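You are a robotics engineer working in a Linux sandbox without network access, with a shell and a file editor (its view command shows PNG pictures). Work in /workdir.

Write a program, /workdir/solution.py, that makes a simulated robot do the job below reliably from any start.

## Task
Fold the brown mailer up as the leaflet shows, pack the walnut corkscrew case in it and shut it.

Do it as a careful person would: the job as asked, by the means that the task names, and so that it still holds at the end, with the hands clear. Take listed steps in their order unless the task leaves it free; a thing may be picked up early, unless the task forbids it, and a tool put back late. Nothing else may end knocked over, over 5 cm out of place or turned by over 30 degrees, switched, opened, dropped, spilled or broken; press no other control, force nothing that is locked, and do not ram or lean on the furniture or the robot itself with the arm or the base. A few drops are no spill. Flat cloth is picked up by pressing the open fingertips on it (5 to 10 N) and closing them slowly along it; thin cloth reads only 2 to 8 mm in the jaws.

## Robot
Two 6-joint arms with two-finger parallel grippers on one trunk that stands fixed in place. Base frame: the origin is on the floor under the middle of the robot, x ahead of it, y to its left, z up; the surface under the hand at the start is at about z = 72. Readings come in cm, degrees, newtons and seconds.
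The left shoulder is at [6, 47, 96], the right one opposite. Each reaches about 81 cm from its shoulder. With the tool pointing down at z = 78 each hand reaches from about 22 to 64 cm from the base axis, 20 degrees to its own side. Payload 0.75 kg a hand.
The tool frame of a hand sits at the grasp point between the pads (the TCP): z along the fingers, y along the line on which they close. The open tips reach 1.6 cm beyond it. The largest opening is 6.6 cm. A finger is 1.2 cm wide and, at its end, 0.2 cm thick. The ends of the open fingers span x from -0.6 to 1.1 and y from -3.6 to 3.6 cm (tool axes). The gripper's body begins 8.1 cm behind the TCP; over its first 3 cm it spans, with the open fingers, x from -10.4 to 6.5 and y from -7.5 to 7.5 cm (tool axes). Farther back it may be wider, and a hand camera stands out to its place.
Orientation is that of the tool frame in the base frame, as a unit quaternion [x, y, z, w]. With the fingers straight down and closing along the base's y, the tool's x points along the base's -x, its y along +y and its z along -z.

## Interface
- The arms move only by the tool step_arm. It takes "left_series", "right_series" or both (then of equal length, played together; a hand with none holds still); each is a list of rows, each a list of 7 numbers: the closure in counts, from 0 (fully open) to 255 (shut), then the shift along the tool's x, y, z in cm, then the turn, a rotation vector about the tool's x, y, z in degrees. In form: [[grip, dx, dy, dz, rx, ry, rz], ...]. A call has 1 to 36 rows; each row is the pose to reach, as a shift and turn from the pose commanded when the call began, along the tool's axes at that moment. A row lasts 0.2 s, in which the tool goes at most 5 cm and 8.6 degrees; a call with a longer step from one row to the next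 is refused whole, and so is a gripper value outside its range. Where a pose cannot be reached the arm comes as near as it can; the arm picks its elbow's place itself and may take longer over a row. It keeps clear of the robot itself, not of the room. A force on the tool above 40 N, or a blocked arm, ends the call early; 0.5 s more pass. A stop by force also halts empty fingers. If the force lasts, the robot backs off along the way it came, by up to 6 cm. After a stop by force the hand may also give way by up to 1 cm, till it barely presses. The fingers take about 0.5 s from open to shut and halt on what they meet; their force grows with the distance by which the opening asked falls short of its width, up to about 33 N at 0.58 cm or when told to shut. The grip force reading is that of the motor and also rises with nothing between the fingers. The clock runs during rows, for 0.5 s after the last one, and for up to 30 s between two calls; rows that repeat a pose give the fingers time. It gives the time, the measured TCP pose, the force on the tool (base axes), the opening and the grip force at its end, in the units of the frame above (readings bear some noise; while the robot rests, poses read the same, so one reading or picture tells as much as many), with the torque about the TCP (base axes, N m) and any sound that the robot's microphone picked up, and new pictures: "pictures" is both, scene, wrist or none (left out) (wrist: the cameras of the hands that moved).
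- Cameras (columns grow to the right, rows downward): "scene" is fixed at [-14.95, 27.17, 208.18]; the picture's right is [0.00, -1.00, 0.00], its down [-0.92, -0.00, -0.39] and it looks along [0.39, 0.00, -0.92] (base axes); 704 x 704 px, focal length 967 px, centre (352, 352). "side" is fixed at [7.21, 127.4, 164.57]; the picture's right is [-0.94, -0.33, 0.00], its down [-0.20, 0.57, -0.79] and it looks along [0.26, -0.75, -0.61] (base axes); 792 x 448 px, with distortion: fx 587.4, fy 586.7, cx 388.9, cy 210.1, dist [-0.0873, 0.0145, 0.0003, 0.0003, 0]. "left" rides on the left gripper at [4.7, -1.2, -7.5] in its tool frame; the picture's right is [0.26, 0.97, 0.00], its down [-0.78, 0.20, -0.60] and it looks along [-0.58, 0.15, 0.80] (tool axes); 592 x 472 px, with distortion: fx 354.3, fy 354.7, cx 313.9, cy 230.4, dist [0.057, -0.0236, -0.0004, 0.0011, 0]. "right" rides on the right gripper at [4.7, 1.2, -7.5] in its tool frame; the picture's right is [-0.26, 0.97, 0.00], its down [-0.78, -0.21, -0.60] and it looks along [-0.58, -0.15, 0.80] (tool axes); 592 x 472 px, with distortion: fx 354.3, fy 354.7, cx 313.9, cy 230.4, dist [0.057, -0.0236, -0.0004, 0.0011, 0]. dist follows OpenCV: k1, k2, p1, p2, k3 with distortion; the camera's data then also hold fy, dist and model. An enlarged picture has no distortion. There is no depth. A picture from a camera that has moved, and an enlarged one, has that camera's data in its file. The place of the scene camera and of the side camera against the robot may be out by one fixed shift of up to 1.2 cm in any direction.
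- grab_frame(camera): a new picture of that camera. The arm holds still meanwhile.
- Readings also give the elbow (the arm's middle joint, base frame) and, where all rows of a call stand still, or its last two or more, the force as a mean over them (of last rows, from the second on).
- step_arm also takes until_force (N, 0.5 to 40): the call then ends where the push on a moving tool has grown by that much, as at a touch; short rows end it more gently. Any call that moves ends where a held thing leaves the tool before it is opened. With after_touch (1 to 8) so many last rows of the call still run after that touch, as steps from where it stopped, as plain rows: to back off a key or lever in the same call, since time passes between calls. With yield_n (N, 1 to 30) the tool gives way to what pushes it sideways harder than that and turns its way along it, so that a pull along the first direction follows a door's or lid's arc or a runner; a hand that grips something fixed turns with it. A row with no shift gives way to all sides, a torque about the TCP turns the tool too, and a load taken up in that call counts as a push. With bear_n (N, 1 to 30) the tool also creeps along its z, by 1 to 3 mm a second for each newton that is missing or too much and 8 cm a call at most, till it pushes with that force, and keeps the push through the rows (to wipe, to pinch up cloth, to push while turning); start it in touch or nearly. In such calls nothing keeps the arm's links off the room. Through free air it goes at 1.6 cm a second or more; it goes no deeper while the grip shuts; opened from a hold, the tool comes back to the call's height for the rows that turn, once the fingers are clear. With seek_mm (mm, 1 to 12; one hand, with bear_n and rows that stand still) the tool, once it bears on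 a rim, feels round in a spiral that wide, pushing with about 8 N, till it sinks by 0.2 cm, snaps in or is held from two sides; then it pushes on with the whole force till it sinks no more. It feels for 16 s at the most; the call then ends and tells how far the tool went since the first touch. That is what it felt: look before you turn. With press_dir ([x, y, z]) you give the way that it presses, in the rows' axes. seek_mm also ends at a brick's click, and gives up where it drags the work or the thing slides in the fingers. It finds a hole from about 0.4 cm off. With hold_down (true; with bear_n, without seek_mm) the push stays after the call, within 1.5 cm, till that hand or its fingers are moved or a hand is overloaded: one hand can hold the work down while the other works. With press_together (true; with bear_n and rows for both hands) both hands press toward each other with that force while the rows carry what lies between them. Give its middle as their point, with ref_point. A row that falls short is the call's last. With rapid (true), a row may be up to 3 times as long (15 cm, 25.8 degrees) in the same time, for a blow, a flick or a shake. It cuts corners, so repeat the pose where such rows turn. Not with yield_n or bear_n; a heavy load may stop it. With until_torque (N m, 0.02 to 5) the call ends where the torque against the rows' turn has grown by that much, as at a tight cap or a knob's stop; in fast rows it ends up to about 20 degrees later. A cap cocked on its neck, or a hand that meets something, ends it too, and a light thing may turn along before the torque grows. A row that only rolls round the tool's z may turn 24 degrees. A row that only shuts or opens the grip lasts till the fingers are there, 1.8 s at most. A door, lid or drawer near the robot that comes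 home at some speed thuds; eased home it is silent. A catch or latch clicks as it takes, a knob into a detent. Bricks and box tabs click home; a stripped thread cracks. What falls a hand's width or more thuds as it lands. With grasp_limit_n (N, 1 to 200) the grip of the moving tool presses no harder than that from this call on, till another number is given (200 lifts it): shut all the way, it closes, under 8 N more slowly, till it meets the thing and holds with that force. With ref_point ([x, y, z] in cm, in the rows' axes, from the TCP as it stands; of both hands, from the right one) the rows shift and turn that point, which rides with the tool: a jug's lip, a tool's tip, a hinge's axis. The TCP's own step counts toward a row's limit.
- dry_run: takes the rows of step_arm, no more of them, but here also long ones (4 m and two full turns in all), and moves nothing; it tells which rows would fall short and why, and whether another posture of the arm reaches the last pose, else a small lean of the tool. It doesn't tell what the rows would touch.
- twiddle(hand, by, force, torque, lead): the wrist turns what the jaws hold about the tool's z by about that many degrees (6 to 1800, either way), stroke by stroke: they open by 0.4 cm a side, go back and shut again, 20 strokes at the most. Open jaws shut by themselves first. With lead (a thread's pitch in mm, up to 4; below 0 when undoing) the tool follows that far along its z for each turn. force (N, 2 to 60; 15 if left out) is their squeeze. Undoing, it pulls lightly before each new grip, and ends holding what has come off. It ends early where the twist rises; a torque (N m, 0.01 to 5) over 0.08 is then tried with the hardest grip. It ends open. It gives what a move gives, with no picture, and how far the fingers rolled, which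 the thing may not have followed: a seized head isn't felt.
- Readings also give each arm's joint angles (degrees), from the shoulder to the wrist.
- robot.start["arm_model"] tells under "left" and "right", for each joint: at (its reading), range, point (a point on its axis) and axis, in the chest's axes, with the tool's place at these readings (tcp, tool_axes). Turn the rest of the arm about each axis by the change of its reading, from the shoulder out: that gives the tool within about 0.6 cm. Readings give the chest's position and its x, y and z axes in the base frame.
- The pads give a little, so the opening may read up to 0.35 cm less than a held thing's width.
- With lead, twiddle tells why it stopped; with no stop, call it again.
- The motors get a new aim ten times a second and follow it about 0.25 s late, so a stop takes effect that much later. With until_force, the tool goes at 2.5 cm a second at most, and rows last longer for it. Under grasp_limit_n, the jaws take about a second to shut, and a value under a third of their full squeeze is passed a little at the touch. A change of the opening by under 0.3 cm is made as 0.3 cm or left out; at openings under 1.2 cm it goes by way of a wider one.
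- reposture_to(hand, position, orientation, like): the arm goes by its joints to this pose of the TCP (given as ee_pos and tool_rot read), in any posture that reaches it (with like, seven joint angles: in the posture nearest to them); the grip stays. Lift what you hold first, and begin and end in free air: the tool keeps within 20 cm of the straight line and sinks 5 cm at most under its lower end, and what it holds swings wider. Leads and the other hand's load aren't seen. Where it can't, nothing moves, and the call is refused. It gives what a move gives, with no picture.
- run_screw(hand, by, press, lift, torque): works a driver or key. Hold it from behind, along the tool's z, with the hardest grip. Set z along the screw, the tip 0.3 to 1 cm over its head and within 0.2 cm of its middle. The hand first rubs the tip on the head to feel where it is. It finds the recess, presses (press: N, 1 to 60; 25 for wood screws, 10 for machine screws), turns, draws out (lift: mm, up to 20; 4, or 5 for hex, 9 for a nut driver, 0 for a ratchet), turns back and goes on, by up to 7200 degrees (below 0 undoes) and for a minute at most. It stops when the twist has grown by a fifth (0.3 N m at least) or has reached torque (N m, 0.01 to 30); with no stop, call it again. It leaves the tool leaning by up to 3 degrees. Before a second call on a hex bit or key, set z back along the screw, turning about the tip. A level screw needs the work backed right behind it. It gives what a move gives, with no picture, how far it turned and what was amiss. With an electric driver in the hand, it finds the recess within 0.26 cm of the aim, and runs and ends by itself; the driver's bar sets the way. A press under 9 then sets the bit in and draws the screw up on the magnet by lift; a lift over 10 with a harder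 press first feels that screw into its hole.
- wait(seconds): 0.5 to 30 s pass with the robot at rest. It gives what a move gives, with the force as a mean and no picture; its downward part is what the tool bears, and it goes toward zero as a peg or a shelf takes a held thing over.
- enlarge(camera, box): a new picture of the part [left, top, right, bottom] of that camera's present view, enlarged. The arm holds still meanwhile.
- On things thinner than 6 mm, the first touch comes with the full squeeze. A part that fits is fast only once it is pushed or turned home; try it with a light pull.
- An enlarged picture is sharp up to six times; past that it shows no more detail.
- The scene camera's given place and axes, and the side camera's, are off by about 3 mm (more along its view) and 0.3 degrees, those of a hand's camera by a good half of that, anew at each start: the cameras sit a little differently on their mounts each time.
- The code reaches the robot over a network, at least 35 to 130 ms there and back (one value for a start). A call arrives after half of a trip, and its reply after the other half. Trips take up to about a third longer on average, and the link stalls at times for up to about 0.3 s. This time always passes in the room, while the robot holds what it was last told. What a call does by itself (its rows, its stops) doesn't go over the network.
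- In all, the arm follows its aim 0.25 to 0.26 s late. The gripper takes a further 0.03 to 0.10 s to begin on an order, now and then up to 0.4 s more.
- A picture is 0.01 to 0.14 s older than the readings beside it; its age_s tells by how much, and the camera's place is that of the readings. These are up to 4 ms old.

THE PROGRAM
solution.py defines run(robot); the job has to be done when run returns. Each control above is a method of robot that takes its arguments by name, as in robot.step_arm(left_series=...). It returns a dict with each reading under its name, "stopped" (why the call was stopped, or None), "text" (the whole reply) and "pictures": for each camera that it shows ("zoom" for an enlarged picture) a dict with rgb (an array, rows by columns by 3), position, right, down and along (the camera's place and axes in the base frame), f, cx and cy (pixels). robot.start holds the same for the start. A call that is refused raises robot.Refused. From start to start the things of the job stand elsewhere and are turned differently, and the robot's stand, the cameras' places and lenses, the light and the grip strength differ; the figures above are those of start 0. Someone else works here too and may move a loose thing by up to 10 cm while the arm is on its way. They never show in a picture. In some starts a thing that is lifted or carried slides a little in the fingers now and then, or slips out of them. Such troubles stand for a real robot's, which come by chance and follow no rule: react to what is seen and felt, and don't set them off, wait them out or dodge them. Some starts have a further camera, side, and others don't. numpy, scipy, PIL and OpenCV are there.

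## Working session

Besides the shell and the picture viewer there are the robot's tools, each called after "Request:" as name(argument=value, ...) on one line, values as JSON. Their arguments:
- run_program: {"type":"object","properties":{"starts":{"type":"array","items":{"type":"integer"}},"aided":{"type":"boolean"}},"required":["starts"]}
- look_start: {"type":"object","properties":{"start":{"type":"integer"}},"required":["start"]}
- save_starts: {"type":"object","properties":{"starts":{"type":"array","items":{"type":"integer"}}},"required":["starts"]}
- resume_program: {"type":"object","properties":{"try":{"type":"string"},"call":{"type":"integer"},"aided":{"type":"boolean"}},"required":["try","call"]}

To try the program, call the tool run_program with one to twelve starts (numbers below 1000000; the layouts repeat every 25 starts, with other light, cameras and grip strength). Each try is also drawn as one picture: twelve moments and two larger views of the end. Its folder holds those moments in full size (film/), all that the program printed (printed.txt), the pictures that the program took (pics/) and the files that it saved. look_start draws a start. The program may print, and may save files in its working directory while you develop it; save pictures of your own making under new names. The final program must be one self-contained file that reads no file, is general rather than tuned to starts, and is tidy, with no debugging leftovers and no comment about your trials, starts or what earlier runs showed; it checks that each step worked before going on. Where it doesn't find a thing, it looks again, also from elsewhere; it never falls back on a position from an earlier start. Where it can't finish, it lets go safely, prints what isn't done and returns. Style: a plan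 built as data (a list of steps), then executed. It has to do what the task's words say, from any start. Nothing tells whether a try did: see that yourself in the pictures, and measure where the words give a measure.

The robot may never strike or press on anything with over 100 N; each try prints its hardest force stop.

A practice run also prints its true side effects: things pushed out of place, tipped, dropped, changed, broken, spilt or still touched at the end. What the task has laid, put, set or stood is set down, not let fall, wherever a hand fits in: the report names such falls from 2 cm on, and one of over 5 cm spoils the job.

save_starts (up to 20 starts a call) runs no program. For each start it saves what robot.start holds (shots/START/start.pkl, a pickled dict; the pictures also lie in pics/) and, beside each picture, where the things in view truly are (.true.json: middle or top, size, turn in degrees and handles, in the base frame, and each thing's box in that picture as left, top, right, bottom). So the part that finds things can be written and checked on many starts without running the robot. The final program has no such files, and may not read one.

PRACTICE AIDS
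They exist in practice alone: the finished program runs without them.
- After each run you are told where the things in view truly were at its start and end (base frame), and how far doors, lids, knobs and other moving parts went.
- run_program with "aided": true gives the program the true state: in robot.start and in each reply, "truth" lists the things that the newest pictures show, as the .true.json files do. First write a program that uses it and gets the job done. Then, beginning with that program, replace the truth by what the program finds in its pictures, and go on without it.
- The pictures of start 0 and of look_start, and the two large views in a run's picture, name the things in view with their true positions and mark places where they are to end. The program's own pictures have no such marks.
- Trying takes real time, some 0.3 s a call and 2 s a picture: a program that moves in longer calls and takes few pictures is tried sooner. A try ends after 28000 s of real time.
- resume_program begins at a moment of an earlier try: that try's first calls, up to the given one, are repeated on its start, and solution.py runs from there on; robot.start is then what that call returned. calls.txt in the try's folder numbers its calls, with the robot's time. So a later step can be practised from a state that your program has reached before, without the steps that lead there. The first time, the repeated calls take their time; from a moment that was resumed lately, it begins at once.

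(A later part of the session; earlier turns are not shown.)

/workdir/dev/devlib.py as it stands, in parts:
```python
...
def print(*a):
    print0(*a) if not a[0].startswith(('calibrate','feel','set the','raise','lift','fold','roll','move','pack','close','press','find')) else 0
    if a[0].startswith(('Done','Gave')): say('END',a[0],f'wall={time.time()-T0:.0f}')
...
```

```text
truly, at the start (base frame, cm): brown mailer middle [37.6, 7.9, 72.1], turned 12.0 degrees; walnut corkscrew case middle [44.0, -13.7, 73.4], turned -29.0 degrees; brown mailer inside top [37.5, 8.3, 72.3], turned 12.0 degrees; brown mailer left front ear middle [28.7, -1.6, 72.1], turned to -0.0 degrees (shut 90.0, open 0.0); brown mailer front wall middle [39.2, 0.5, 72.1], turned to 0.0 degrees (shut 90.0, open 0.0); brown mailer back wall middle [36.0, 15.3, 72.1], turned to -0.0 degrees (shut 90.0, open 0.0); brown mailer left back ear middle [25.6, 12.9, 72.1], turned to 0.0 degrees (shut 90.0, open 0.0); brown mailer lid middle [34.5, 22.5, 72.1], turned to -0.0 degrees (shut 90.0, open 0.0); brown mailer left lid wing middle [25.3, 20.7, 72.1], turned to 0.0 degrees (shut 90.0, open 0.0); brown mailer left outer wall middle [26.6, 5.5, 72.1], turned to -0.0 degrees (shut 90.0, open 0.0); brown mailer left wall top middle [23.9, 5.0, 72.1], turned to -0.0 degrees (shut 90.0, open 0.0); brown mailer tuck flap middle [33.1, 29.4, 72.1], turned to 0.0 degrees (shut 90.0, open 0.0); brown mailer left inner wall middle [21.4, 4.4, 72.1], turned to 0.0 degrees (shut 90.0, open 0.0); brown mailer right back ear middle [46.5, 17.4, 72.1], turned to 0.0 degrees (shut 90.0, open 0.0); brown mailer right lid wing middle [43.7, 24.6, 72.1], turned to 0.0 degrees (shut 90.0, open 0.0); brown mailer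 right front ear middle [49.6, 2.9, 72.1], turned to -0.0 degrees (shut 90.0, open 0.0)
truly, at the end (base frame, cm): brown mailer middle [40.3, 1.3, 72.1], turned -87.0 degrees; walnut corkscrew case middle [40.7, 0.8, 73.7], turned 92.0 degrees; brown mailer inside top [40.7, 1.3, 72.3], turned -87.0 degrees; brown mailer left wall top middle [39.8, 9.8, 77.0], turned to 82.8 degrees (shut 90.0, open 0.0); grooved oak batten middle [43.0, 59.0, 81.1], turned -90.0 degrees; brown mailer left front ear middle [36.9, 9.6, 74.4], turned to 89.4 degrees (shut 90.0, open 0.0); brown mailer left outer wall middle [39.8, 10.1, 74.6], turned to 89.4 degrees (shut 90.0, open 0.0); brown mailer left inner wall middle [39.9, 9.4, 74.7], turned to 96.3 degrees (shut 90.0, open 0.0); brown mailer left lid wing middle [39.9, 8.8, 75.0], turned to 97.8 degrees (shut 90.0, open 0.0); brown mailer right wall top middle [40.8, -7.2, 77.0], turned to 81.1 degrees (shut 90.0, open 0.0); brown mailer left back ear middle [42.7, 10.0, 74.4], turned to 89.4 degrees (shut 90.0, open 0.0); grooved oak batten middle [50.0, 59.0, 81.1], turned -90.0 degrees; brown mailer right front ear middle [37.8, -7.4, 74.4], turned to 89.4 degrees (shut 90.0, open 0.0); brown mailer right outer wall middle [40.8, -7.5, 74.6], turned to 89.5 degrees (shut 90.0, open 0.0); brown mailer right inner wall middle [40.7, -6.8, 74.7], turned to 97.9 degrees (shut 90.0, open 0.0); brown mailer right lid wing middle [40.7, -6.2, 75.0], turned to 98.0 degrees (shut 90.0, open 0.0)
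truly, parts that move: brown mailer left front ear turns from 90 (shut) to 0 (open) degrees: -0 at the start, -27.8 to 165.9 on the way, 89.4 at the end; brown mailer front wall turns from 90 (shut) to 0 (open) degrees: 0 at the start, 0 to 146.1 on the way, 89.3 at the end; brown mailer back wall turns from 90 (shut) to 0 (open) degrees: -0 at the start, -0.4 to 148.8 on the way, 91.2 at the end; brown mailer left back ear turns from 90 (shut) to 0 (open) degrees: 0 at the start, -29.8 to 155.8 on the way, 89.4 at the end; brown mailer lid turns from 90 (shut) to 0 (open) degrees: -0 at the start, -9 to 91.5 on the way, 91.5 at the end; brown mailer left lid wing turns from 90 (shut) to 0 (open) degrees: 0 at the start, -0.6 to 172 on the way, 97.8 at the end; brown mailer left outer wall turns from 90 (shut) to 0 (open) degrees: -0 at the start, -0 to 90.8 on the way, 89.4 at the end; brown mailer left wall top turns from 90 (shut) to 0 (open) degrees: -0 at the start, -0 to 99 on the way, 82.8 at the end
calibrate the left arm
calibrate the right arm
move the case out of the way of the front wall
set the mailer square for the front wall
set the mailer square for the front wall
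    stopped: stopped in row 9 (left hand): the force on the tool passed its limit at 40 N (the readings are from after the stop); the commanded pose is now the measured one
set the mailer square for the front wall
set the mailer square for the front wall
feel the table with the left hand
feel the table with the right hand
raise the front wall
set the mailer square for the back wall
lift the lid
raise the back wall
set the mailer square for the first ear
fold in the left back ear
set the mailer square for the ears and side walls
fold in the left front ear
fold in the right back ear
fold in the right front ear
set the back wall upright
set the mailer square for the ears and side walls
raise the right outer wall
roll in the right inner wall
raise the left outer wall
set the mailer square for the ears and side walls
roll in the left inner wall
pack the case
set the mailer square for the lid
fold the right wing
fold the left wing
fold the tuck flap
close the lid
press the lid home
Done: the case is in the mailer and the mailer is shut.

start 160: the program ran to its end; ended at 1197 s after 492 calls; force stops 2, the hardest at 40 N; side effects: none; picture: runs/094_start160/film.png
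truly, at the start (base frame, cm): brown mailer middle [28.2, -6.7, 72.1], turned -71.0 degrees; walnut corkscrew case middle [61.0, -13.0, 73.4], turned -160.0 degrees; brown mailer inside top [28.6, -6.5, 72.3], turned -71.0 degrees; brown mailer right inner wall middle [33.5, -22.4, 72.1], turned to 0.0 degrees (shut 90.0, open 0.0); brown mailer left back ear middle [31.8, 5.8, 72.1], turned to 0.0 degrees (shut 90.0, open 0.0); brown mailer left lid wing middle [39.5, 7.1, 72.1], turned to 0.0 degrees (shut 90.0, open 0.0); brown mailer right wall top middle [32.6, -19.9, 72.1], turned to 0.0 degrees (shut 90.0, open 0.0); brown mailer back wall middle [35.3, -4.2, 72.1], turned to -0.0 degrees (shut 90.0, open 0.0); brown mailer right back ear middle [38.6, -14.4, 72.1], turned to 0.0 degrees (shut 90.0, open 0.0); brown mailer left outer wall middle [24.6, 4.0, 72.1], turned to -0.0 degrees (shut 90.0, open 0.0); brown mailer lid middle [42.3, -1.9, 72.1], turned to -0.0 degrees (shut 90.0, open 0.0); brown mailer left wall top middle [23.7, 6.6, 72.1], turned to -0.0 degrees (shut 90.0, open 0.0); brown mailer right outer wall middle [31.8, -17.3, 72.1], turned to -0.0 degrees (shut 90.0, open 0.0); brown mailer left inner wall middle [22.9, 9.1, 72.1], turned to 0.0 degrees (shut 90.0, open 0.0); brown mailer right lid wing middle [45.5, -10.8, 72.1], turned to 0.0 degrees (shut 90.0, open 0.0); brown mailer tuck flap middle [49.0, 0.3, 72.1], turned to 0.0 degrees (shut 90.0, open 0.0)
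truly, at the end (base frame, cm): brown mailer middle [40.4, 1.6, 72.1], turned -87.0 degrees; walnut corkscrew case middle [41.0, 1.6, 73.7], turned -89.0 degrees; brown mailer inside top [40.8, 1.6, 72.3], turned -87.0 degrees; grooved oak batten middle [38.0, 49.0, 81.1], turned -90.0 degrees; grooved oak batten middle [45.0, 49.0, 81.1], turned -90.0 degrees; oval beech biscuit middle [28.7, 51.6, 73.7], turned -90.0 degrees; oval beech biscuit middle [33.1, 51.6, 73.7], turned -90.0 degrees; oval beech biscuit middle [24.3, 51.6, 73.7], turned -90.0 degrees; brown mailer left wall top middle [39.9, 10.1, 77.0], turned to 82.4 degrees (shut 90.0, open 0.0); brown mailer left front ear middle [37.0, 9.9, 74.4], turned to 89.7 degrees (shut 90.0, open 0.0); brown mailer left outer wall middle [39.9, 10.4, 74.6], turned to 89.5 degrees (shut 90.0, open 0.0); brown mailer left inner wall middle [40.0, 9.7, 74.7], turned to 96.6 degrees (shut 90.0, open 0.0); brown mailer left lid wing middle [40.0, 9.1, 75.0], turned to 98.1 degrees (shut 90.0, open 0.0); mailer leaflet middle [60.4, 40.4, 85.3], turned -90.0 degrees; brown mailer right wall top middle [40.8, -6.9, 77.0], turned to 83.1 degrees (shut 90.0, open 0.0); brown mailer left back ear middle [42.8, 10.3, 74.4], turned to 89.4 degrees (shut 90.0, open 0.0)
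truly, parts that move: brown mailer right inner wall turns from 90 (shut) to 0 (open) degrees: 0 at the start, 0 to 109.4 on the way, 95.9 at the end; brown mailer left back ear turns from 90 (shut) to 0 (open) degrees: 0 at the start, -30.2 to 161.8 on the way, 89.4 at the end; brown mailer left lid wing turns from 90 (shut) to 0 (open) degrees: 0 at the start, -0.1 to 172 on the way, 98.1 at the end; brown mailer right wall top turns from 90 (shut) to 0 (open) degrees: 0 at the start, -0.7 to 98.4 on the way, 83.1 at the end; brown mailer back wall turns from 90 (shut) to 0 (open) degrees: -0 at the start, -0 to 148.9 on the way, 91.2 at the end; brown mailer right back ear turns from 90 (shut) to 0 (open) degrees: 0 at the start, -30.2 to 159.6 on the way, 89.4 at the end; brown mailer left outer wall turns from 90 (shut) to 0 (open) degrees: -0 at the start, -0.1 to 90.9 on the way, 89.5 at the end; brown mailer lid turns from 90 (shut) to 0 (open) degrees: -0 at the start, -10.7 to 91.5 on the way, 91.5 at the end
calibrate the left arm
calibrate the right arm
set the mailer square for the front wall
calibrate the left arm at the place of work
calibrate the right arm at the place of work
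feel the table with the left hand
feel the table with the right hand
raise the front wall
    stopped: stopped in row 4 (right hand): the force on the tool passed its limit at 40 N (the readings are from after the stop); the commanded pose is now the measured one
raise the front wall
    stopped: stopped in row 9 (right hand): the force on the tool passed its limit at 40 N (the readings are from after the stop); the commanded pose is now the measured one
set the mailer square for the front wall
raise the front wall
set the mailer square for the back wall
lift the lid
raise the back wall
set the mailer square for the first ear
fold in the left back ear
set the mailer square for the ears and side walls
fold in the left front ear
fold in the right back ear
fold in the right front ear
set the back wall upright
raise the right outer wall
roll in the right inner wall
raise the left outer wall
set the mailer square for the ears and side walls
roll in the left inner wall
pack the case
set the mailer square for the lid
fold the right wing
fold the left wing
fold the tuck flap
close the lid
close the lid
press the lid home
Done: the case is in the mailer and the mailer is shut.

start 162: the program ran to its end; ended at 1101 s after 463 calls; force stops 0; side effects: none; picture: runs/094_start162/film.png
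truly, at the start (base frame, cm): brown mailer middle [28.3, 13.0, 72.1], turned -50.0 degrees; walnut corkscrew case middle [43.9, -9.5, 73.4], turned 173.0 degrees; brown mailer inside top [28.6, 13.3, 72.3], turned -50.0 degrees; brown mailer right front ear middle [29.5, 0.0, 72.1], turned to -0.0 degrees (shut 90.0, open 0.0); brown mailer right inner wall middle [39.0, 0.2, 72.1], turned to 0.0 degrees (shut 90.0, open 0.0); brown mailer right wall top middle [37.3, 2.3, 72.1], turned to 0.0 degrees (shut 90.0, open 0.0); brown mailer right outer wall middle [35.5, 4.4, 72.1], turned to -0.0 degrees (shut 90.0, open 0.0); grooved oak batten middle [38.0, 54.0, 81.1], turned -90.0 degrees; brown mailer left lid wing middle [33.8, 29.9, 72.1], turned to 0.0 degrees (shut 90.0, open 0.0); grooved oak batten middle [45.0, 54.0, 81.1], turned -90.0 degrees; brown mailer right back ear middle [40.8, 9.6, 72.1], turned to 0.0 degrees (shut 90.0, open 0.0); brown mailer tuck flap middle [45.1, 27.1, 72.1], turned to 0.0 degrees (shut 90.0, open 0.0); brown mailer lid middle [39.7, 22.6, 72.1], turned to -0.0 degrees (shut 90.0, open 0.0); brown mailer front wall middle [22.5, 8.2, 72.1], turned to 0.0 degrees (shut 90.0, open 0.0); brown mailer left back ear middle [27.1, 26.0, 72.1], turned to 0.0 degrees (shut 90.0, open 0.0); brown mailer back wall middle [34.1, 17.9, 72.1], turned to -0.0 degrees (shut 90.0, open 0.0)
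truly, at the end (base frame, cm): brown mailer middle [39.6, 0.9, 72.1], turned -90.0 degrees; walnut corkscrew case middle [39.9, 0.6, 73.7], turned -91.0 degrees; brown mailer inside top [40.0, 0.9, 72.3], turned -90.0 degrees; grooved oak batten middle [38.0, 54.0, 81.1], turned -90.0 degrees; grooved oak batten middle [45.0, 54.0, 81.1], turned -90.0 degrees; brown mailer left wall top middle [39.6, 9.4, 77.0], turned to 81.9 degrees (shut 90.0, open 0.0); brown mailer left front ear middle [36.7, 9.4, 74.4], turned to 89.4 degrees (shut 90.0, open 0.0); brown mailer left outer wall middle [39.7, 9.8, 74.6], turned to 89.5 degrees (shut 90.0, open 0.0); oval beech biscuit middle [28.7, 56.6, 73.7], turned -90.0 degrees; brown mailer right wall top middle [39.6, -7.6, 77.0], turned to 81.1 degrees (shut 90.0, open 0.0); oval beech biscuit middle [33.1, 56.6, 73.7], turned -90.0 degrees; brown mailer left inner wall middle [39.6, 9.0, 74.7], turned to 97.2 degrees (shut 90.0, open 0.0); oval beech biscuit middle [24.3, 56.6, 73.7], turned -90.0 degrees; brown mailer left lid wing middle [39.7, 8.4, 75.0], turned to 98.1 degrees (shut 90.0, open 0.0); oval beech biscuit middle [19.9, 56.6, 73.7], turned -90.0 degrees; brown mailer right front ear middle [36.6, -7.6, 74.4], turned to 89.4 degrees (shut 90.0, open 0.0)
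truly, parts that move: brown mailer right front ear turns from 90 (shut) to 0 (open) degrees: -0 at the start, -27.9 to 165.3 on the way, 89.4 at the end; brown mailer right inner wall turns from 90 (shut) to 0 (open) degrees: 0 at the start, 0 to 109.1 on the way, 97.9 at the end; brown mailer right wall top turns from 90 (shut) to 0 (open) degrees: 0 at the start, -0.7 to 98.6 on the way, 81.1 at the end; brown mailer right outer wall turns from 90 (shut) to 0 (open) degrees: -0 at the start, -0.4 to 90.8 on the way, 89.5 at the end; brown mailer left lid wing turns from 90 (shut) to 0 (open) degrees: 0 at the start, -0.2 to 172 on the way, 98.1 at the end; brown mailer right back ear turns from 90 (shut) to 0 (open) degrees: 0 at the start, -30.8 to 159.4 on the way, 89.4 at the end; brown mailer tuck flap turns from 90 (shut) to 0 (open) degrees: 0 at the start, -3.3 to 125.3 on the way, 88 at the end; brown mailer lid turns from 90 (shut) to 0 (open) degrees: -0 at the start, -10 to 91.5 on the way, 91.5 at the end
calibrate the left arm
calibrate the right arm
move the case out of the way of the front wall
    stopped: the jaws did not close on the case
move the case out of the way of the front wall
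set the mailer square for the front wall
set the mailer square for the front wall
calibrate the left arm at the place of work
calibrate the right arm at the place of work
feel the table with the left hand
feel the table with the right hand
raise the front wall
set the mailer square for the back wall
lift the lid
raise the back wall
set the mailer square for the first ear
fold in the left back ear
set the mailer square for the ears and side walls
fold in the left front ear
fold in the right back ear
fold in the right front ear
set the back wall upright
raise the right outer wall
roll in the right inner wall
raise the left outer wall
set the mailer square for the ears and side walls
roll in the left inner wall
pack the case
set the mailer square for the lid
fold the right wing
fold the left wing
fold the tuck flap
close the lid
press the lid home
Done: the case is in the mailer and the mailer is shut.

start 164: the program ran to its end; ended at 1038 s after 441 calls; force stops 0; side effects: none; picture: runs/094_start164/film.png
truly, at the start (base frame, cm): brown mailer middle [26.0, 4.4, 72.1], turned -92.0 degrees; walnut corkscrew case middle [53.1, -17.3, 73.4], turned 91.0 degrees; brown mailer inside top [26.4, 4.4, 72.3], turned -92.0 degrees; brown mailer left back ear middle [33.9, 14.8, 72.1], turned to 0.0 degrees (shut 90.0, open 0.0); brown mailer right lid wing middle [40.7, -5.6, 72.1], turned to 0.0 degrees (shut 90.0, open 0.0); brown mailer back wall middle [33.6, 4.1, 72.1], turned to -0.0 degrees (shut 90.0, open 0.0); brown mailer right back ear middle [33.0, -6.6, 72.1], turned to 0.0 degrees (shut 90.0, open 0.0); brown mailer left outer wall middle [26.5, 15.6, 72.1], turned to -0.0 degrees (shut 90.0, open 0.0); brown mailer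 left lid wing middle [41.5, 13.2, 72.1], turned to 0.0 degrees (shut 90.0, open 0.0); brown mailer right inner wall middle [25.3, -12.2, 72.1], turned to 0.0 degrees (shut 90.0, open 0.0); brown mailer left wall top middle [26.6, 18.4, 72.1], turned to -0.0 degrees (shut 90.0, open 0.0); brown mailer lid middle [40.9, 3.8, 72.1], turned to -0.0 degrees (shut 90.0, open 0.0); brown mailer right wall top middle [25.4, -9.6, 72.1], turned to 0.0 degrees (shut 90.0, open 0.0); brown mailer left inner wall middle [26.7, 21.0, 72.1], turned to 0.0 degrees (shut 90.0, open 0.0); brown mailer right outer wall middle [25.5, -6.8, 72.1], turned to -0.0 degrees (shut 90.0, open 0.0); brown mailer left front ear middle [19.0, 15.4, 72.1], turned to -0.0 degrees (shut 90.0, open 0.0)
truly, at the end (base frame, cm): brown mailer middle [41.7, 0.4, 72.1], turned -87.0 degrees; walnut corkscrew case middle [42.2, 0.3, 73.7], turned 92.0 degrees; brown mailer inside top [42.1, 0.5, 72.3], turned -87.0 degrees; grooved oak batten middle [43.0, 54.0, 81.1], turned -90.0 degrees; grooved oak batten middle [50.0, 54.0, 81.1], turned -90.0 degrees; brown mailer left wall top middle [41.2, 8.9, 77.0], turned to 81.2 degrees (shut 90.0, open 0.0); oval beech biscuit middle [29.3, 56.6, 73.7], turned -90.0 degrees; brown mailer left front ear middle [38.3, 8.8, 74.4], turned to 89.4 degrees (shut 90.0, open 0.0); oval beech biscuit middle [33.7, 56.6, 73.7], turned -90.0 degrees; brown mailer right wall top middle [42.2, -8.1, 77.0], turned to 80.9 degrees (shut 90.0, open 0.0); brown mailer left outer wall middle [41.2, 9.3, 74.6], turned to 89.5 degrees (shut 90.0, open 0.0); oval beech biscuit middle [24.9, 56.6, 73.7], turned -90.0 degrees; brown mailer left inner wall middle [41.2, 8.6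, 74.7], turned to 97.8 degrees (shut 90.0, open 0.0); oval beech biscuit middle [38.1, 56.6, 73.7], turned -90.0 degrees; brown mailer left lid wing middle [41.3, 7.9, 75.0], turned to 98.0 degrees (shut 90.0, open 0.0); brown mailer right front ear middle [39.2, -8.2, 74.4], turned to 89.4 degrees (shut 90.0, open 0.0)
truly, parts that move: brown mailer left back ear turns from 90 (shut) to 0 (open) degrees: 0 at the start, -29.2 to 161.9 on the way, 89.4 at the end; brown mailer right lid wing turns from 90 (shut) to 0 (open) degrees: 0 at the start, 0 to 172 on the way, 98 at the end; brown mailer back wall turns from 90 (shut) to 0 (open) degrees: -0 at the start, -0 to 148.7 on the way, 91.2 at the end; brown mailer right back ear turns from 90 (shut) to 0 (open) degrees: 0 at the start, -29.2 to 155.6 on the way, 89.4 at the end; brown mailer left outer wall turns from 90 (shut) to 0 (open) degrees: -0 at the start, -0 to 90.7 on the way, 89.5 at the end; brown mailer left lid wing turns from 90 (shut) to 0 (open) degrees: 0 at the start, -0.3 to 172 on the way, 98 at the end; brown mailer right inner wall turns from 90 (shut) to 0 (open) degrees: 0 at the start, 0 to 109.8 on the way, 98.2 at the end; brown mailer left wall top turns from 90 (shut) to 0 (open) degrees: -0 at the start, -0 to 98.6 on the way, 81.2 at the end
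calibrate the left arm
calibrate the right arm
move the case out of the way of the front wall
set the mailer square for the front wall
calibrate the left arm at the place of work
calibrate the right arm at the place of work
feel the table with the left hand
feel the table with the right hand
raise the front wall
set the mailer square for the back wall
lift the lid
raise the back wall
set the mailer square for the first ear
fold in the left back ear
set the mailer square for the ears and side walls
fold in the left front ear
fold in the right back ear
fold in the right front ear
set the back wall upright
raise the right outer wall
set the mailer square for the ears and side walls
roll in the right inner wall
raise the left outer wall
roll in the left inner wall
pack the case
set the mailer square for the lid
fold the right wing
fold the left wing
fold the tuck flap
close the lid
press the lid home
Done: the case is in the mailer and the mailer is shut.

start 165: the program ran to its end; ended at 1111 s after 467 calls; force stops 0; side effects: none; picture: runs/094_start165/film.png
truly, at the start (base frame, cm): brown mailer middle [37.2, 21.7, 72.1], turned -87.0 degrees; walnut corkscrew case middle [52.7, 0.7, 73.4], turned -71.0 degrees; brown mailer inside top [37.6, 21.8, 72.3], turned -87.0 degrees; brown mailer left back ear middle [44.1, 32.8, 72.1], turned to 0.0 degrees (shut 90.0, open 0.0); brown mailer left inner wall middle [36.3, 38.4, 72.1], turned to 0.0 degrees (shut 90.0, open 0.0); brown mailer left wall top middle [36.5, 35.7, 72.1], turned to -0.0 degrees (shut 90.0, open 0.0); brown mailer left outer wall middle [36.6, 33.0, 72.1], turned to -0.0 degrees (shut 90.0, open 0.0); brown mailer left lid wing middle [51.8, 31.9, 72.1],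 turned to 0.0 degrees (shut 90.0, open 0.0); brown mailer left front ear middle [29.2, 32.1, 72.1], turned to -0.0 degrees (shut 90.0, open 0.0); brown mailer back wall middle [44.8, 22.1, 72.1], turned to -0.0 degrees (shut 90.0, open 0.0); brown mailer lid middle [52.1, 22.5, 72.1], turned to -0.0 degrees (shut 90.0, open 0.0); brown mailer front wall middle [29.7, 21.4, 72.1], turned to 0.0 degrees (shut 90.0, open 0.0); brown mailer tuck flap middle [59.1, 22.9, 72.1], turned to 0.0 degrees (shut 90.0, open 0.0); grooved oak batten middle [48.0, 69.0, 81.1], turned -90.0 degrees; mailer leaflet middle [71.3, 52.0, 85.3], turned -94.0 degrees; brown mailer right back ear middle [45.2, 11.4, 72.1], turned to 0.0 degrees (shut 90.0, open 0.0)
truly, at the end (base frame, cm): brown mailer middle [40.3, 1.3, 72.1], turned -90.0 degrees; walnut corkscrew case middle [41.3, 0.6, 73.7], turned -93.0 degrees; brown mailer inside top [40.7, 1.3, 72.3], turned -90.0 degrees; brown mailer left wall top middle [40.3, 9.8, 77.0], turned to 80.9 degrees (shut 90.0, open 0.0); brown mailer left front ear middle [37.3, 9.8, 74.4], turned to 89.4 degrees (shut 90.0, open 0.0); brown mailer left outer wall middle [40.3, 10.2, 74.6], turned to 89.5 degrees (shut 90.0, open 0.0); brown mailer left inner wall middle [40.3, 9.4, 74.7], turned to 98.2 degrees (shut 90.0, open 0.0); brown mailer right wall top middle [40.3, -7.2, 77.0], turned to 80.9 degrees (shut 90.0, open 0.0); brown mailer left lid wing middle [40.3, 8.8, 75.0], turned to 95.5 degrees (shut 90.0, open 0.0); brown mailer left back ear middle [43.2, 9.8, 74.4], turned to 89.4 degrees (shut 90.0, open 0.0); brown mailer right front ear middle [37.3, -7.2, 74.4], turned to 89.4 degrees (shut 90.0, open 0.0); brown mailer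 right outer wall middle [40.3, -7.5, 74.6], turned to 89.5 degrees (shut 90.0, open 0.0); brown mailer right inner wall middle [40.3, -6.8, 74.7], turned to 98.2 degrees (shut 90.0, open 0.0); brown mailer right lid wing middle [40.3, -6.2, 75.0], turned to 97.4 degrees (shut 90.0, open 0.0); brown mailer right back ear middle [43.2, -7.2, 74.4], turned to 89.4 degrees (shut 90.0, open 0.0); brown mailer lid middle [40.4, 1.3, 76.7], turned to 91.5 degrees (shut 90.0, open 0.0)
truly, parts that move: brown mailer left back ear turns from 90 (shut) to 0 (open) degrees: 0 at the start, -33.5 to 154.5 on the way, 89.4 at the end; brown mailer left inner wall turns from 90 (shut) to 0 (open) degrees: 0 at the start, 0 to 109.4 on the way, 98.2 at the end; brown mailer left wall top turns from 90 (shut) to 0 (open) degrees: -0 at the start, -0 to 98.9 on the way, 80.9 at the end; brown mailer left outer wall turns from 90 (shut) to 0 (open) degrees: -0 at the start, -0 to 90.6 on the way, 89.5 at the end; brown mailer left lid wing turns from 90 (shut) to 0 (open) degrees: 0 at the start, -0.6 to 169.9 on the way, 95.5 at the end; brown mailer left front ear turns from 90 (shut) to 0 (open) degrees: -0 at the start, -24.7 to 166 on the way, 89.4 at the end; brown mailer back wall turns from 90 (shut) to 0 (open) degrees: -0 at the start, -0 to 149.8 on the way, 91.2 at the end; brown mailer lid turns from 90 (shut) to 0 (open) degrees: -0 at the start, -9.9 to 91.5 on the way, 91.5 at the end
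calibrate the left arm
calibrate the right arm
move the case out of the way of the front wall
move the case out of the way of the front wall
set the mailer square for the front wall
calibrate the left arm at the place of work
calibrate the right arm at the place of work
feel the table with the left hand
feel the table with the right hand
raise the front wall
set the mailer square for the back wall
lift the lid
raise the back wall
set the mailer square for the first ear
fold in the left back ear
set the mailer square for the ears and side walls
fold in the left front ear
fold in the right back ear
fold in the right front ear
set the back wall upright
set the mailer square for the ears and side walls
raise the right outer wall
set the mailer square for the ears and side walls
roll in the right inner wall
raise the left outer wall
roll in the left inner wall
pack the case
set the mailer square for the lid
fold the right wing
fold the left wing
fold the tuck flap
set the mailer square for the lid
close the lid
press the lid home
Done: the case is in the mailer and the mailer is shut.

start 167: the program ran to its end; ended at 1112 s after 465 calls; force stops 0; side effects: none; picture: runs/094_start167/film.png
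truly, at the start (base frame, cm): brown mailer middle [40.1, 27.0, 72.1], turned -83.0 degrees; walnut corkscrew case middle [50.1, 1.7, 73.4], turned 177.0 degrees; brown mailer inside top [40.5, 27.0, 72.3], turned -83.0 degrees; brown mailer left wall top middle [38.5, 40.9, 72.1], turned to -0.0 degrees (shut 90.0, open 0.0); brown mailer left outer wall middle [38.8, 38.1, 72.1], turned to -0.0 degrees (shut 90.0, open 0.0); brown mailer left inner wall middle [38.2, 43.5, 72.1], turned to 0.0 degrees (shut 90.0, open 0.0); brown mailer left front ear middle [31.5, 36.8, 72.1], turned to -0.0 degrees (shut 90.0, open 0.0); brown mailer left back ear middle [46.3, 38.4, 72.1], turned to 0.0 degrees (shut 90.0, open 0.0); brown mailer front wall middle [32.6, 26.1, 72.1], turned to 0.0 degrees (shut 90.0, open 0.0); brown mailer back wall middle [47.6, 27.8, 72.1], turned to -0.0 degrees (shut 90.0, open 0.0); brown mailer left lid wing middle [54.0, 38.0, 72.1], turned to 0.0 degrees (shut 90.0, open 0.0); brown mailer lid middle [55.0, 28.7, 72.1], turned to -0.0 degrees (shut 90.0, open 0.0); grooved oak batten middle [48.0, 69.0, 81.1], turned -90.0 degrees; brown mailer right front ear middle [34.0, 15.5, 72.1], turned to -0.0 degrees (shut 90.0, open 0.0); brown mailer right outer wall middle [41.4, 15.8, 72.1], turned to -0.0 degrees (shut 90.0, open 0.0); brown mailer right back ear middle [48.7, 17.2, 72.1], turned to 0.0 degrees (shut 90.0, open 0.0)
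truly, at the end (base frame, cm): brown mailer middle [39.8, 1.1, 72.1], turned -91.0 degrees; walnut corkscrew case middle [40.7, 0.6, 73.7], turned -95.0 degrees; brown mailer inside top [40.2, 1.0, 72.3], turned -91.0 degrees; brown mailer left wall top middle [40.0, 9.6, 77.0], turned to 83.4 degrees (shut 90.0, open 0.0); brown mailer left front ear middle [37.0, 9.6, 74.4], turned to 89.4 degrees (shut 90.0, open 0.0); brown mailer right wall top middle [39.7, -7.5, 77.0], turned to 83.2 degrees (shut 90.0, open 0.0); brown mailer left outer wall middle [40.0, 9.9, 74.6], turned to 89.4 degrees (shut 90.0, open 0.0); brown mailer left inner wall middle [40.0, 9.2, 74.7], turned to 95.7 degrees (shut 90.0, open 0.0); brown mailer left lid wing middle [40.0, 8.5, 75.0], turned to 97.2 degrees (shut 90.0, open 0.0); brown mailer right front ear middle [36.8, -7.4, 74.4], turned to 89.4 degrees (shut 90.0, open 0.0); brown mailer right outer wall middle [39.7, -7.8, 74.6], turned to 89.4 degrees (shut 90.0, open 0.0); brown mailer left back ear middle [42.9, 9.5, 74.4], turned to 89.4 degrees (shut 90.0, open 0.0); brown mailer right inner wall middle [39.7, -7.1, 74.7], turned to 95.9 degrees (shut 90.0, open 0.0); brown mailer right lid wing middle [39.8, -6.4, 75.0], turned to 97.8 degrees (shut 90.0, open 0.0); brown mailer right back ear middle [42.6, -7.5, 74.4], turned to 89.4 degrees (shut 90.0, open 0.0); brown mailer lid middle [39.9, 1.1, 76.7], turned to 91.5 degrees (shut 90.0, open 0.0)
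truly, parts that move: brown mailer left wall top turns from 90 (shut) to 0 (open) degrees: -0 at the start, -0 to 99.1 on the way, 83.4 at the end; brown mailer left outer wall turns from 90 (shut) to 0 (open) degrees: -0 at the start, -0 to 90.7 on the way, 89.4 at the end; brown mailer left inner wall turns from 90 (shut) to 0 (open) degrees: 0 at the start, 0 to 109.9 on the way, 95.7 at the end; brown mailer left front ear turns from 90 (shut) to 0 (open) degrees: -0 at the start, -25.4 to 159.7 on the way, 89.4 at the end; brown mailer left back ear turns from 90 (shut) to 0 (open) degrees: 0 at the start, -37.6 to 157.4 on the way, 89.4 at the end; brown mailer front wall turns from 90 (shut) to 0 (open) degrees: 0 at the start, 0 to 145.2 on the way, 89.3 at the end; brown mailer back wall turns from 90 (shut) to 0 (open) degrees: -0 at the start, -0 to 150.9 on the way, 91.2 at the end; brown mailer left lid wing turns from 90 (shut) to 0 (open) degrees: 0 at the start, -0.1 to 172 on the way, 97.2 at the end
calibrate the left arm
calibrate the right arm
move the case out of the way of the front wall
move the case out of the way of the front wall
set the mailer square for the front wall
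calibrate the left arm at the place of work
calibrate the right arm at the place of work
feel the table with the left hand
feel the table with the right hand
raise the front wall
set the mailer square for the back wall
lift the lid
raise the back wall
set the mailer square for the first ear
fold in the left back ear
set the mailer square for the ears and side walls
fold in the left front ear
fold in the right back ear
fold in the right front ear
set the mailer square for the ears and side walls
set the back wall upright
raise the right outer wall
set the mailer square for the ears and side walls
roll in the right inner wall
raise the left outer wall
set the mailer square for the ears and side walls
roll in the left inner wall
pack the case
set the mailer square for the lid
fold the right wing
fold the left wing
fold the tuck flap
close the lid
press the lid home
Done: the case is in the mailer and the mailer is shut.

start 169: the program ran to its end; ended at 1141 s after 488 calls; force stops 0; side effects: none; picture: runs/094_start169/film.png
truly, at the start (base frame, cm): brown mailer middle [33.7, 14.2, 72.1], turned -107.0 degrees; walnut corkscrew case middle [58.9, -11.6, 73.4], turned 161.0 degrees; brown mailer inside top [34.1, 14.1, 72.3], turned -107.0 degrees; brown mailer right inner wall middle [28.9, -1.7, 72.1], turned to 0.0 degrees (shut 90.0, open 0.0); brown mailer right wall top middle [29.7, 0.8, 72.1], turned to 0.0 degrees (shut 90.0, open 0.0); brown mailer right back ear middle [37.7, 1.9, 72.1], turned to 0.0 degrees (shut 90.0, open 0.0); brown mailer right outer wall middle [30.5, 3.5, 72.1], turned to -0.0 degrees (shut 90.0, open 0.0); brown mailer right lid wing middle [45.4, 0.9, 72.1], turned to 0.0 degrees (shut 90.0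, open 0.0); brown mailer right front ear middle [23.5, 6.1, 72.1], turned to -0.0 degrees (shut 90.0, open 0.0); brown mailer left inner wall middle [38.4, 30.2, 72.1], turned to 0.0 degrees (shut 90.0, open 0.0); brown mailer left wall top middle [37.7, 27.6, 72.1], turned to -0.0 degrees (shut 90.0, open 0.0); brown mailer left outer wall middle [36.9, 25.0, 72.1], turned to -0.0 degrees (shut 90.0, open 0.0); brown mailer left front ear middle [29.6, 26.6, 72.1], turned to -0.0 degrees (shut 90.0, open 0.0); brown mailer left back ear middle [43.8, 22.4, 72.1], turned to 0.0 degrees (shut 90.0, open 0.0); brown mailer back wall middle [40.9, 12.1, 72.1], turned to -0.0 degrees (shut 90.0, open 0.0); brown mailer lid middle [48.0, 10.0, 72.1], turned to -0.0 degrees (shut 90.0, open 0.0)
truly, at the end (base frame, cm): brown mailer middle [40.3, 1.7, 72.1], turned -90.0 degrees; walnut corkscrew case middle [40.7, 1.5, 73.7], turned -91.0 degrees; brown mailer inside top [40.7, 1.7, 72.3], turned -90.0 degrees; brown mailer left wall top middle [40.4, 10.2, 77.0], turned to 81.0 degrees (shut 90.0, open 0.0); brown mailer left front ear middle [37.4, 10.3, 74.4], turned to 89.4 degrees (shut 90.0, open 0.0); brown mailer left outer wall middle [40.4, 10.6, 74.6], turned to 89.5 degrees (shut 90.0, open 0.0); brown mailer right wall top middle [40.3, -6.8, 77.0], turned to 82.1 degrees (shut 90.0, open 0.0); brown mailer left inner wall middle [40.4, 9.9, 74.7], turned to 98.0 degrees (shut 90.0, open 0.0); brown mailer left lid wing middle [40.4, 9.2, 75.0], turned to 97.9 degrees (shut 90.0, open 0.0); brown mailer left back ear middle [43.3, 10.2, 74.4], turned to 89.4 degrees (shut 90.0, open 0.0); brown mailer right front ear middle [37.3, -6.8, 74.4], turned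 to 89.4 degrees (shut 90.0, open 0.0); brown mailer right outer wall middle [40.3, -7.1, 74.6], turned to 89.5 degrees (shut 90.0, open 0.0); brown mailer right inner wall middle [40.3, -6.4, 74.7], turned to 97.0 degrees (shut 90.0, open 0.0); brown mailer right lid wing middle [40.3, -5.7, 75.0], turned to 98.1 degrees (shut 90.0, open 0.0); brown mailer right back ear middle [43.2, -6.8, 74.4], turned to 89.4 degrees (shut 90.0, open 0.0); grooved oak batten middle [48.0, 64.0, 81.1], turned -90.0 degrees
truly, parts that move: brown mailer right inner wall turns from 90 (shut) to 0 (open) degrees: 0 at the start, 0 to 108.2 on the way, 97 at the end; brown mailer right wall top turns from 90 (shut) to 0 (open) degrees: 0 at the start, -0.7 to 98.5 on the way, 82.1 at the end; brown mailer right back ear turns from 90 (shut) to 0 (open) degrees: 0 at the start, -37.1 to 159.8 on the way, 89.4 at the end; brown mailer right outer wall turns from 90 (shut) to 0 (open) degrees: -0 at the start, -0.5 to 90.8 on the way, 89.5 at the end; brown mailer right lid wing turns from 90 (shut) to 0 (open) degrees: 0 at the start, 0 to 172 on the way, 98.1 at the end; brown mailer right front ear turns from 90 (shut) to 0 (open) degrees: -0 at the start, -27.9 to 167.3 on the way, 89.4 at the end; brown mailer left inner wall turns from 90 (shut) to 0 (open) degrees: 0 at the start, 0 to 109 on the way, 98 at the end; brown mailer left wall top turns from 90 (shut) to 0 (open) degrees: -0 at the start, -0 to 98.7 on the way, 81 at the end
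calibrate the left arm
calibrate the right arm
move the case out of the way of the front wall
move the case out of the way of the front wall
set the mailer square for the front wall
calibrate the left arm at the place of work
calibrate the right arm at the place of work
feel the table with the left hand
feel the table with the right hand
raise the front wall
set the mailer square for the back wall
lift the lid
raise the back wall
set the mailer square for the first ear
fold in the left back ear
set the mailer square for the ears and side walls
fold in the left front ear
fold in the right back ear
fold in the right front ear
set the back wall upright
raise the right outer wall
set the mailer square for the ears and side walls
roll in the right inner wall
raise the left outer wall
roll in the left inner wall
pack the case
    stopped: the jaws did not close on the case
set the mailer square for packing
pack the case
pack the case
set the mailer square for the lid
fold the right wing
fold the left wing
fold the tuck flap
set the mailer square for the lid
close the lid
press the lid home
Done: the case is in the mailer and the mailer is shut.

start 172: the program ran to its end; ended at 1104 s after 451 calls; force stops 0; side effects: none; picture: runs/094_start172/film.png
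truly, at the start (base frame, cm): brown mailer middle [30.2, 14.0, 72.1], turned -95.0 degrees; walnut corkscrew case middle [43.4, -14.2, 73.4], turned 23.0 degrees; brown mailer inside top [30.6, 13.9, 72.3], turned -95.0 degrees; brown mailer left wall top middle [31.5, 27.9, 72.1], turned to -0.0 degrees (shut 90.0, open 0.0); brown mailer left inner wall middle [31.8, 30.5, 72.1], turned to 0.0 degrees (shut 90.0, open 0.0); brown mailer left outer wall middle [31.2, 25.2, 72.1], turned to -0.0 degrees (shut 90.0, open 0.0); brown mailer left back ear middle [38.6, 23.9, 72.1], turned to 0.0 degrees (shut 90.0, open 0.0); brown mailer left front ear middle [23.8, 25.3, 72.1], turned to -0.0 degrees (shut 90.0, open 0.0); brown mailer left lid wing middle [46.1, 21.9, 72.1], turned to 0.0 degrees (shut 90.0, open 0.0); brown mailer back wall middle [37.7, 13.3, 72.1], turned to -0.0 degrees (shut 90.0, open 0.0); brown mailer front wall middle [22.7, 14.7, 72.1], turned to 0.0 degrees (shut 90.0, open 0.0); grooved oak batten middle [38.0, 54.0, 81.1], turned -90.0 degrees; brown mailer lid middle [45.1, 12.6, 72.1], turned to -0.0 degrees (shut 90.0, open 0.0); grooved oak batten middle [45.0, 54.0, 81.1], turned -90.0 degrees; mailer leaflet middle [60.6, 43.2, 85.3], turned -86.0 degrees; brown mailer tuck flap middle [52.0, 11.9, 72.1], turned to 0.0 degrees (shut 90.0, open 0.0)
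truly, at the end (base frame, cm): brown mailer middle [40.8, 0.7, 72.1], turned -91.0 degrees; walnut corkscrew case middle [41.2, 0.4, 73.7], turned 87.0 degrees; brown mailer inside top [41.2, 0.7, 72.3], turned -91.0 degrees; grooved oak batten middle [38.0, 54.0, 81.1], turned -90.0 degrees; grooved oak batten middle [45.0, 54.0, 81.1], turned -90.0 degrees; brown mailer left wall top middle [41.0, 9.2, 77.0], turned to 81.0 degrees (shut 90.0, open 0.0); oval beech biscuit middle [28.7, 56.6, 73.7], turned -90.0 degrees; brown mailer left front ear middle [38.0, 9.2, 74.4], turned to 89.4 degrees (shut 90.0, open 0.0); oval beech biscuit middle [33.1, 56.6, 73.7], turned -90.0 degrees; oval beech biscuit middle [24.3, 56.6, 73.7], turned -90.0 degrees; brown mailer left outer wall middle [41.0, 9.5, 74.6], turned to 89.5 degrees (shut 90.0, open 0.0); brown mailer right wall top middle [40.7, -7.9, 77.0], turned to 81.8 degrees (shut 90.0, open 0.0); brown mailer left inner wall middle [41.0, 8.8, 74.7], turned to 98.1 degrees (shut 90.0, open 0.0); brown mailer left lid wing middle [41.0, 8.1, 75.0], turned to 97.6 degrees (shut 90.0, open 0.0); mailer leaflet middle [60.6, 43.2, 85.3], turned -86.0 degrees; oval beech biscuit middle [19.9, 56.6, 73.7], turned -90.0 degrees
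truly, parts that move: brown mailer left wall top turns from 90 (shut) to 0 (open) degrees: -0 at the start, -0 to 98.7 on the way, 81 at the end; brown mailer left inner wall turns from 90 (shut) to 0 (open) degrees: 0 at the start, 0 to 109.6 on the way, 98.1 at the end; brown mailer left outer wall turns from 90 (shut) to 0 (open) degrees: -0 at the start, -0 to 90.8 on the way, 89.5 at the end; brown mailer left back ear turns from 90 (shut) to 0 (open) degrees: 0 at the start, -30.3 to 158.1 on the way, 89.4 at the end; brown mailer left front ear turns from 90 (shut) to 0 (open) degrees: -0 at the start, -29.5 to 164.9 on the way, 89.4 at the end; brown mailer left lid wing turns from 90 (shut) to 0 (open) degrees: 0 at the start, -0.2 to 172 on the way, 97.6 at the end; brown mailer back wall turns from 90 (shut) to 0 (open) degrees: -0 at the start, -0 to 149 on the way, 91.2 at the end; brown mailer front wall turns from 90 (shut) to 0 (open) degrees: 0 at the start, 0 to 147.1 on the way, 89.3 at the end
calibrate the left arm
calibrate the right arm
move the case out of the way of the front wall
set the mailer square for the front wall
calibrate the left arm at the place of work
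calibrate the right arm at the place of work
feel the table with the left hand
feel the table with the right hand
raise the front wall
set the mailer square for the back wall
lift the lid
raise the back wall
set the mailer square for the first ear
fold in the left back ear
set the mailer square for the ears and side walls
fold in the left front ear
fold in the right back ear
fold in the right front ear
set the back wall upright
raise the right outer wall
set the mailer square for the ears and side walls
roll in the right inner wall
raise the left outer wall
set the mailer square for the ears and side walls
roll in the left inner wall
pack the case
set the mailer square for the lid
fold the right wing
fold the left wing
fold the tuck flap
close the lid
press the lid home
Done: the case is in the mailer and the mailer is shut.
```

```bash
cd /workdir && ls runs/094_start149 runs/094_start149/film; ls runs/094_start149/pics | tail -4; python3 -c "
from PIL import Image
import glob
print(Image.open('runs/094_start149/film.png').size,[(f.split('/')[-1],Image.open(f).size) for f in sorted(glob.glob('runs/094_start149/film/*.png'))[-3:]])"
```

```text
runs/094_start149:
calls.txt
film
film.png
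pics
printed.txt
solution.py

runs/094_start149/film:
00_0s.png
01_46s.png
02_117s.png
03_194s.png
04_344s.png
05_436s.png
06_584s.png
07_714s.png
08_800s.png
09_916s.png
10_1004s.png
11_1078s.png
498_left.json
498_left.png
499_zoom.json
499_zoom.png
(1280, 1000) [('09_916s.png', (640, 400)), ('10_1004s.png', (640, 400)), ('11_1078s.png', (640, 400))]
```

View /workdir/runs/094_start172/film.png

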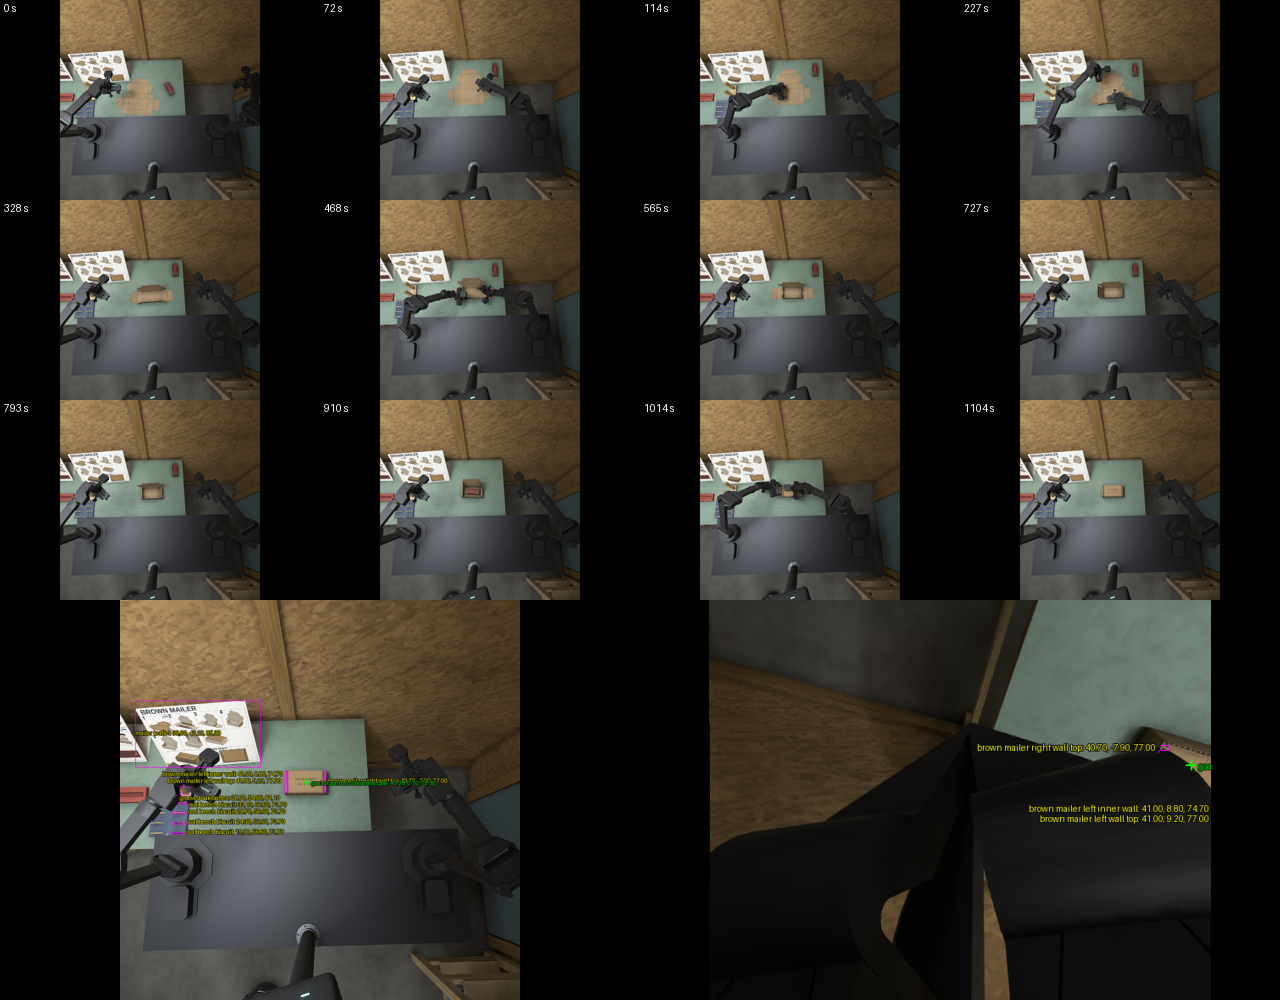

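```bash
cd /workdir && cat > dev/ends.py <<'E'
import sys,glob,cv2,numpy as np
tiles=[]
for r in sorted(glob.glob(f'/workdir/runs/{sys.argv[1]}_start*')):
    z=sorted(glob.glob(r+'/pics/*_zoom.png'),key=lambda f:int(f.split('/')[-1].split('_')[0]))[-2:]
    ims=[cv2.resize(cv2.imread(f),(250,250) if k==0 else (280,250),interpolation=cv2.INTER_AREA) for k,f in enumerate(z)]
    t=np.hstack(ims); t=np.uint8(255*(t/255.)**0.8); cv2.putText(t,r[-3:],(4,20),0,.7,(255,255,255),2); tiles.append(t)
while len(tiles)%3: tiles.append(0*tiles[0])
cv2.imwrite(f'/workdir/ends_{sys.argv[1]}.png',np.vstack([np.hstack(tiles[i:i+3]) for i in range(0,len(tiles),3)]))
E
python3 dev/ends.py 094
```

```text
(no output)
```

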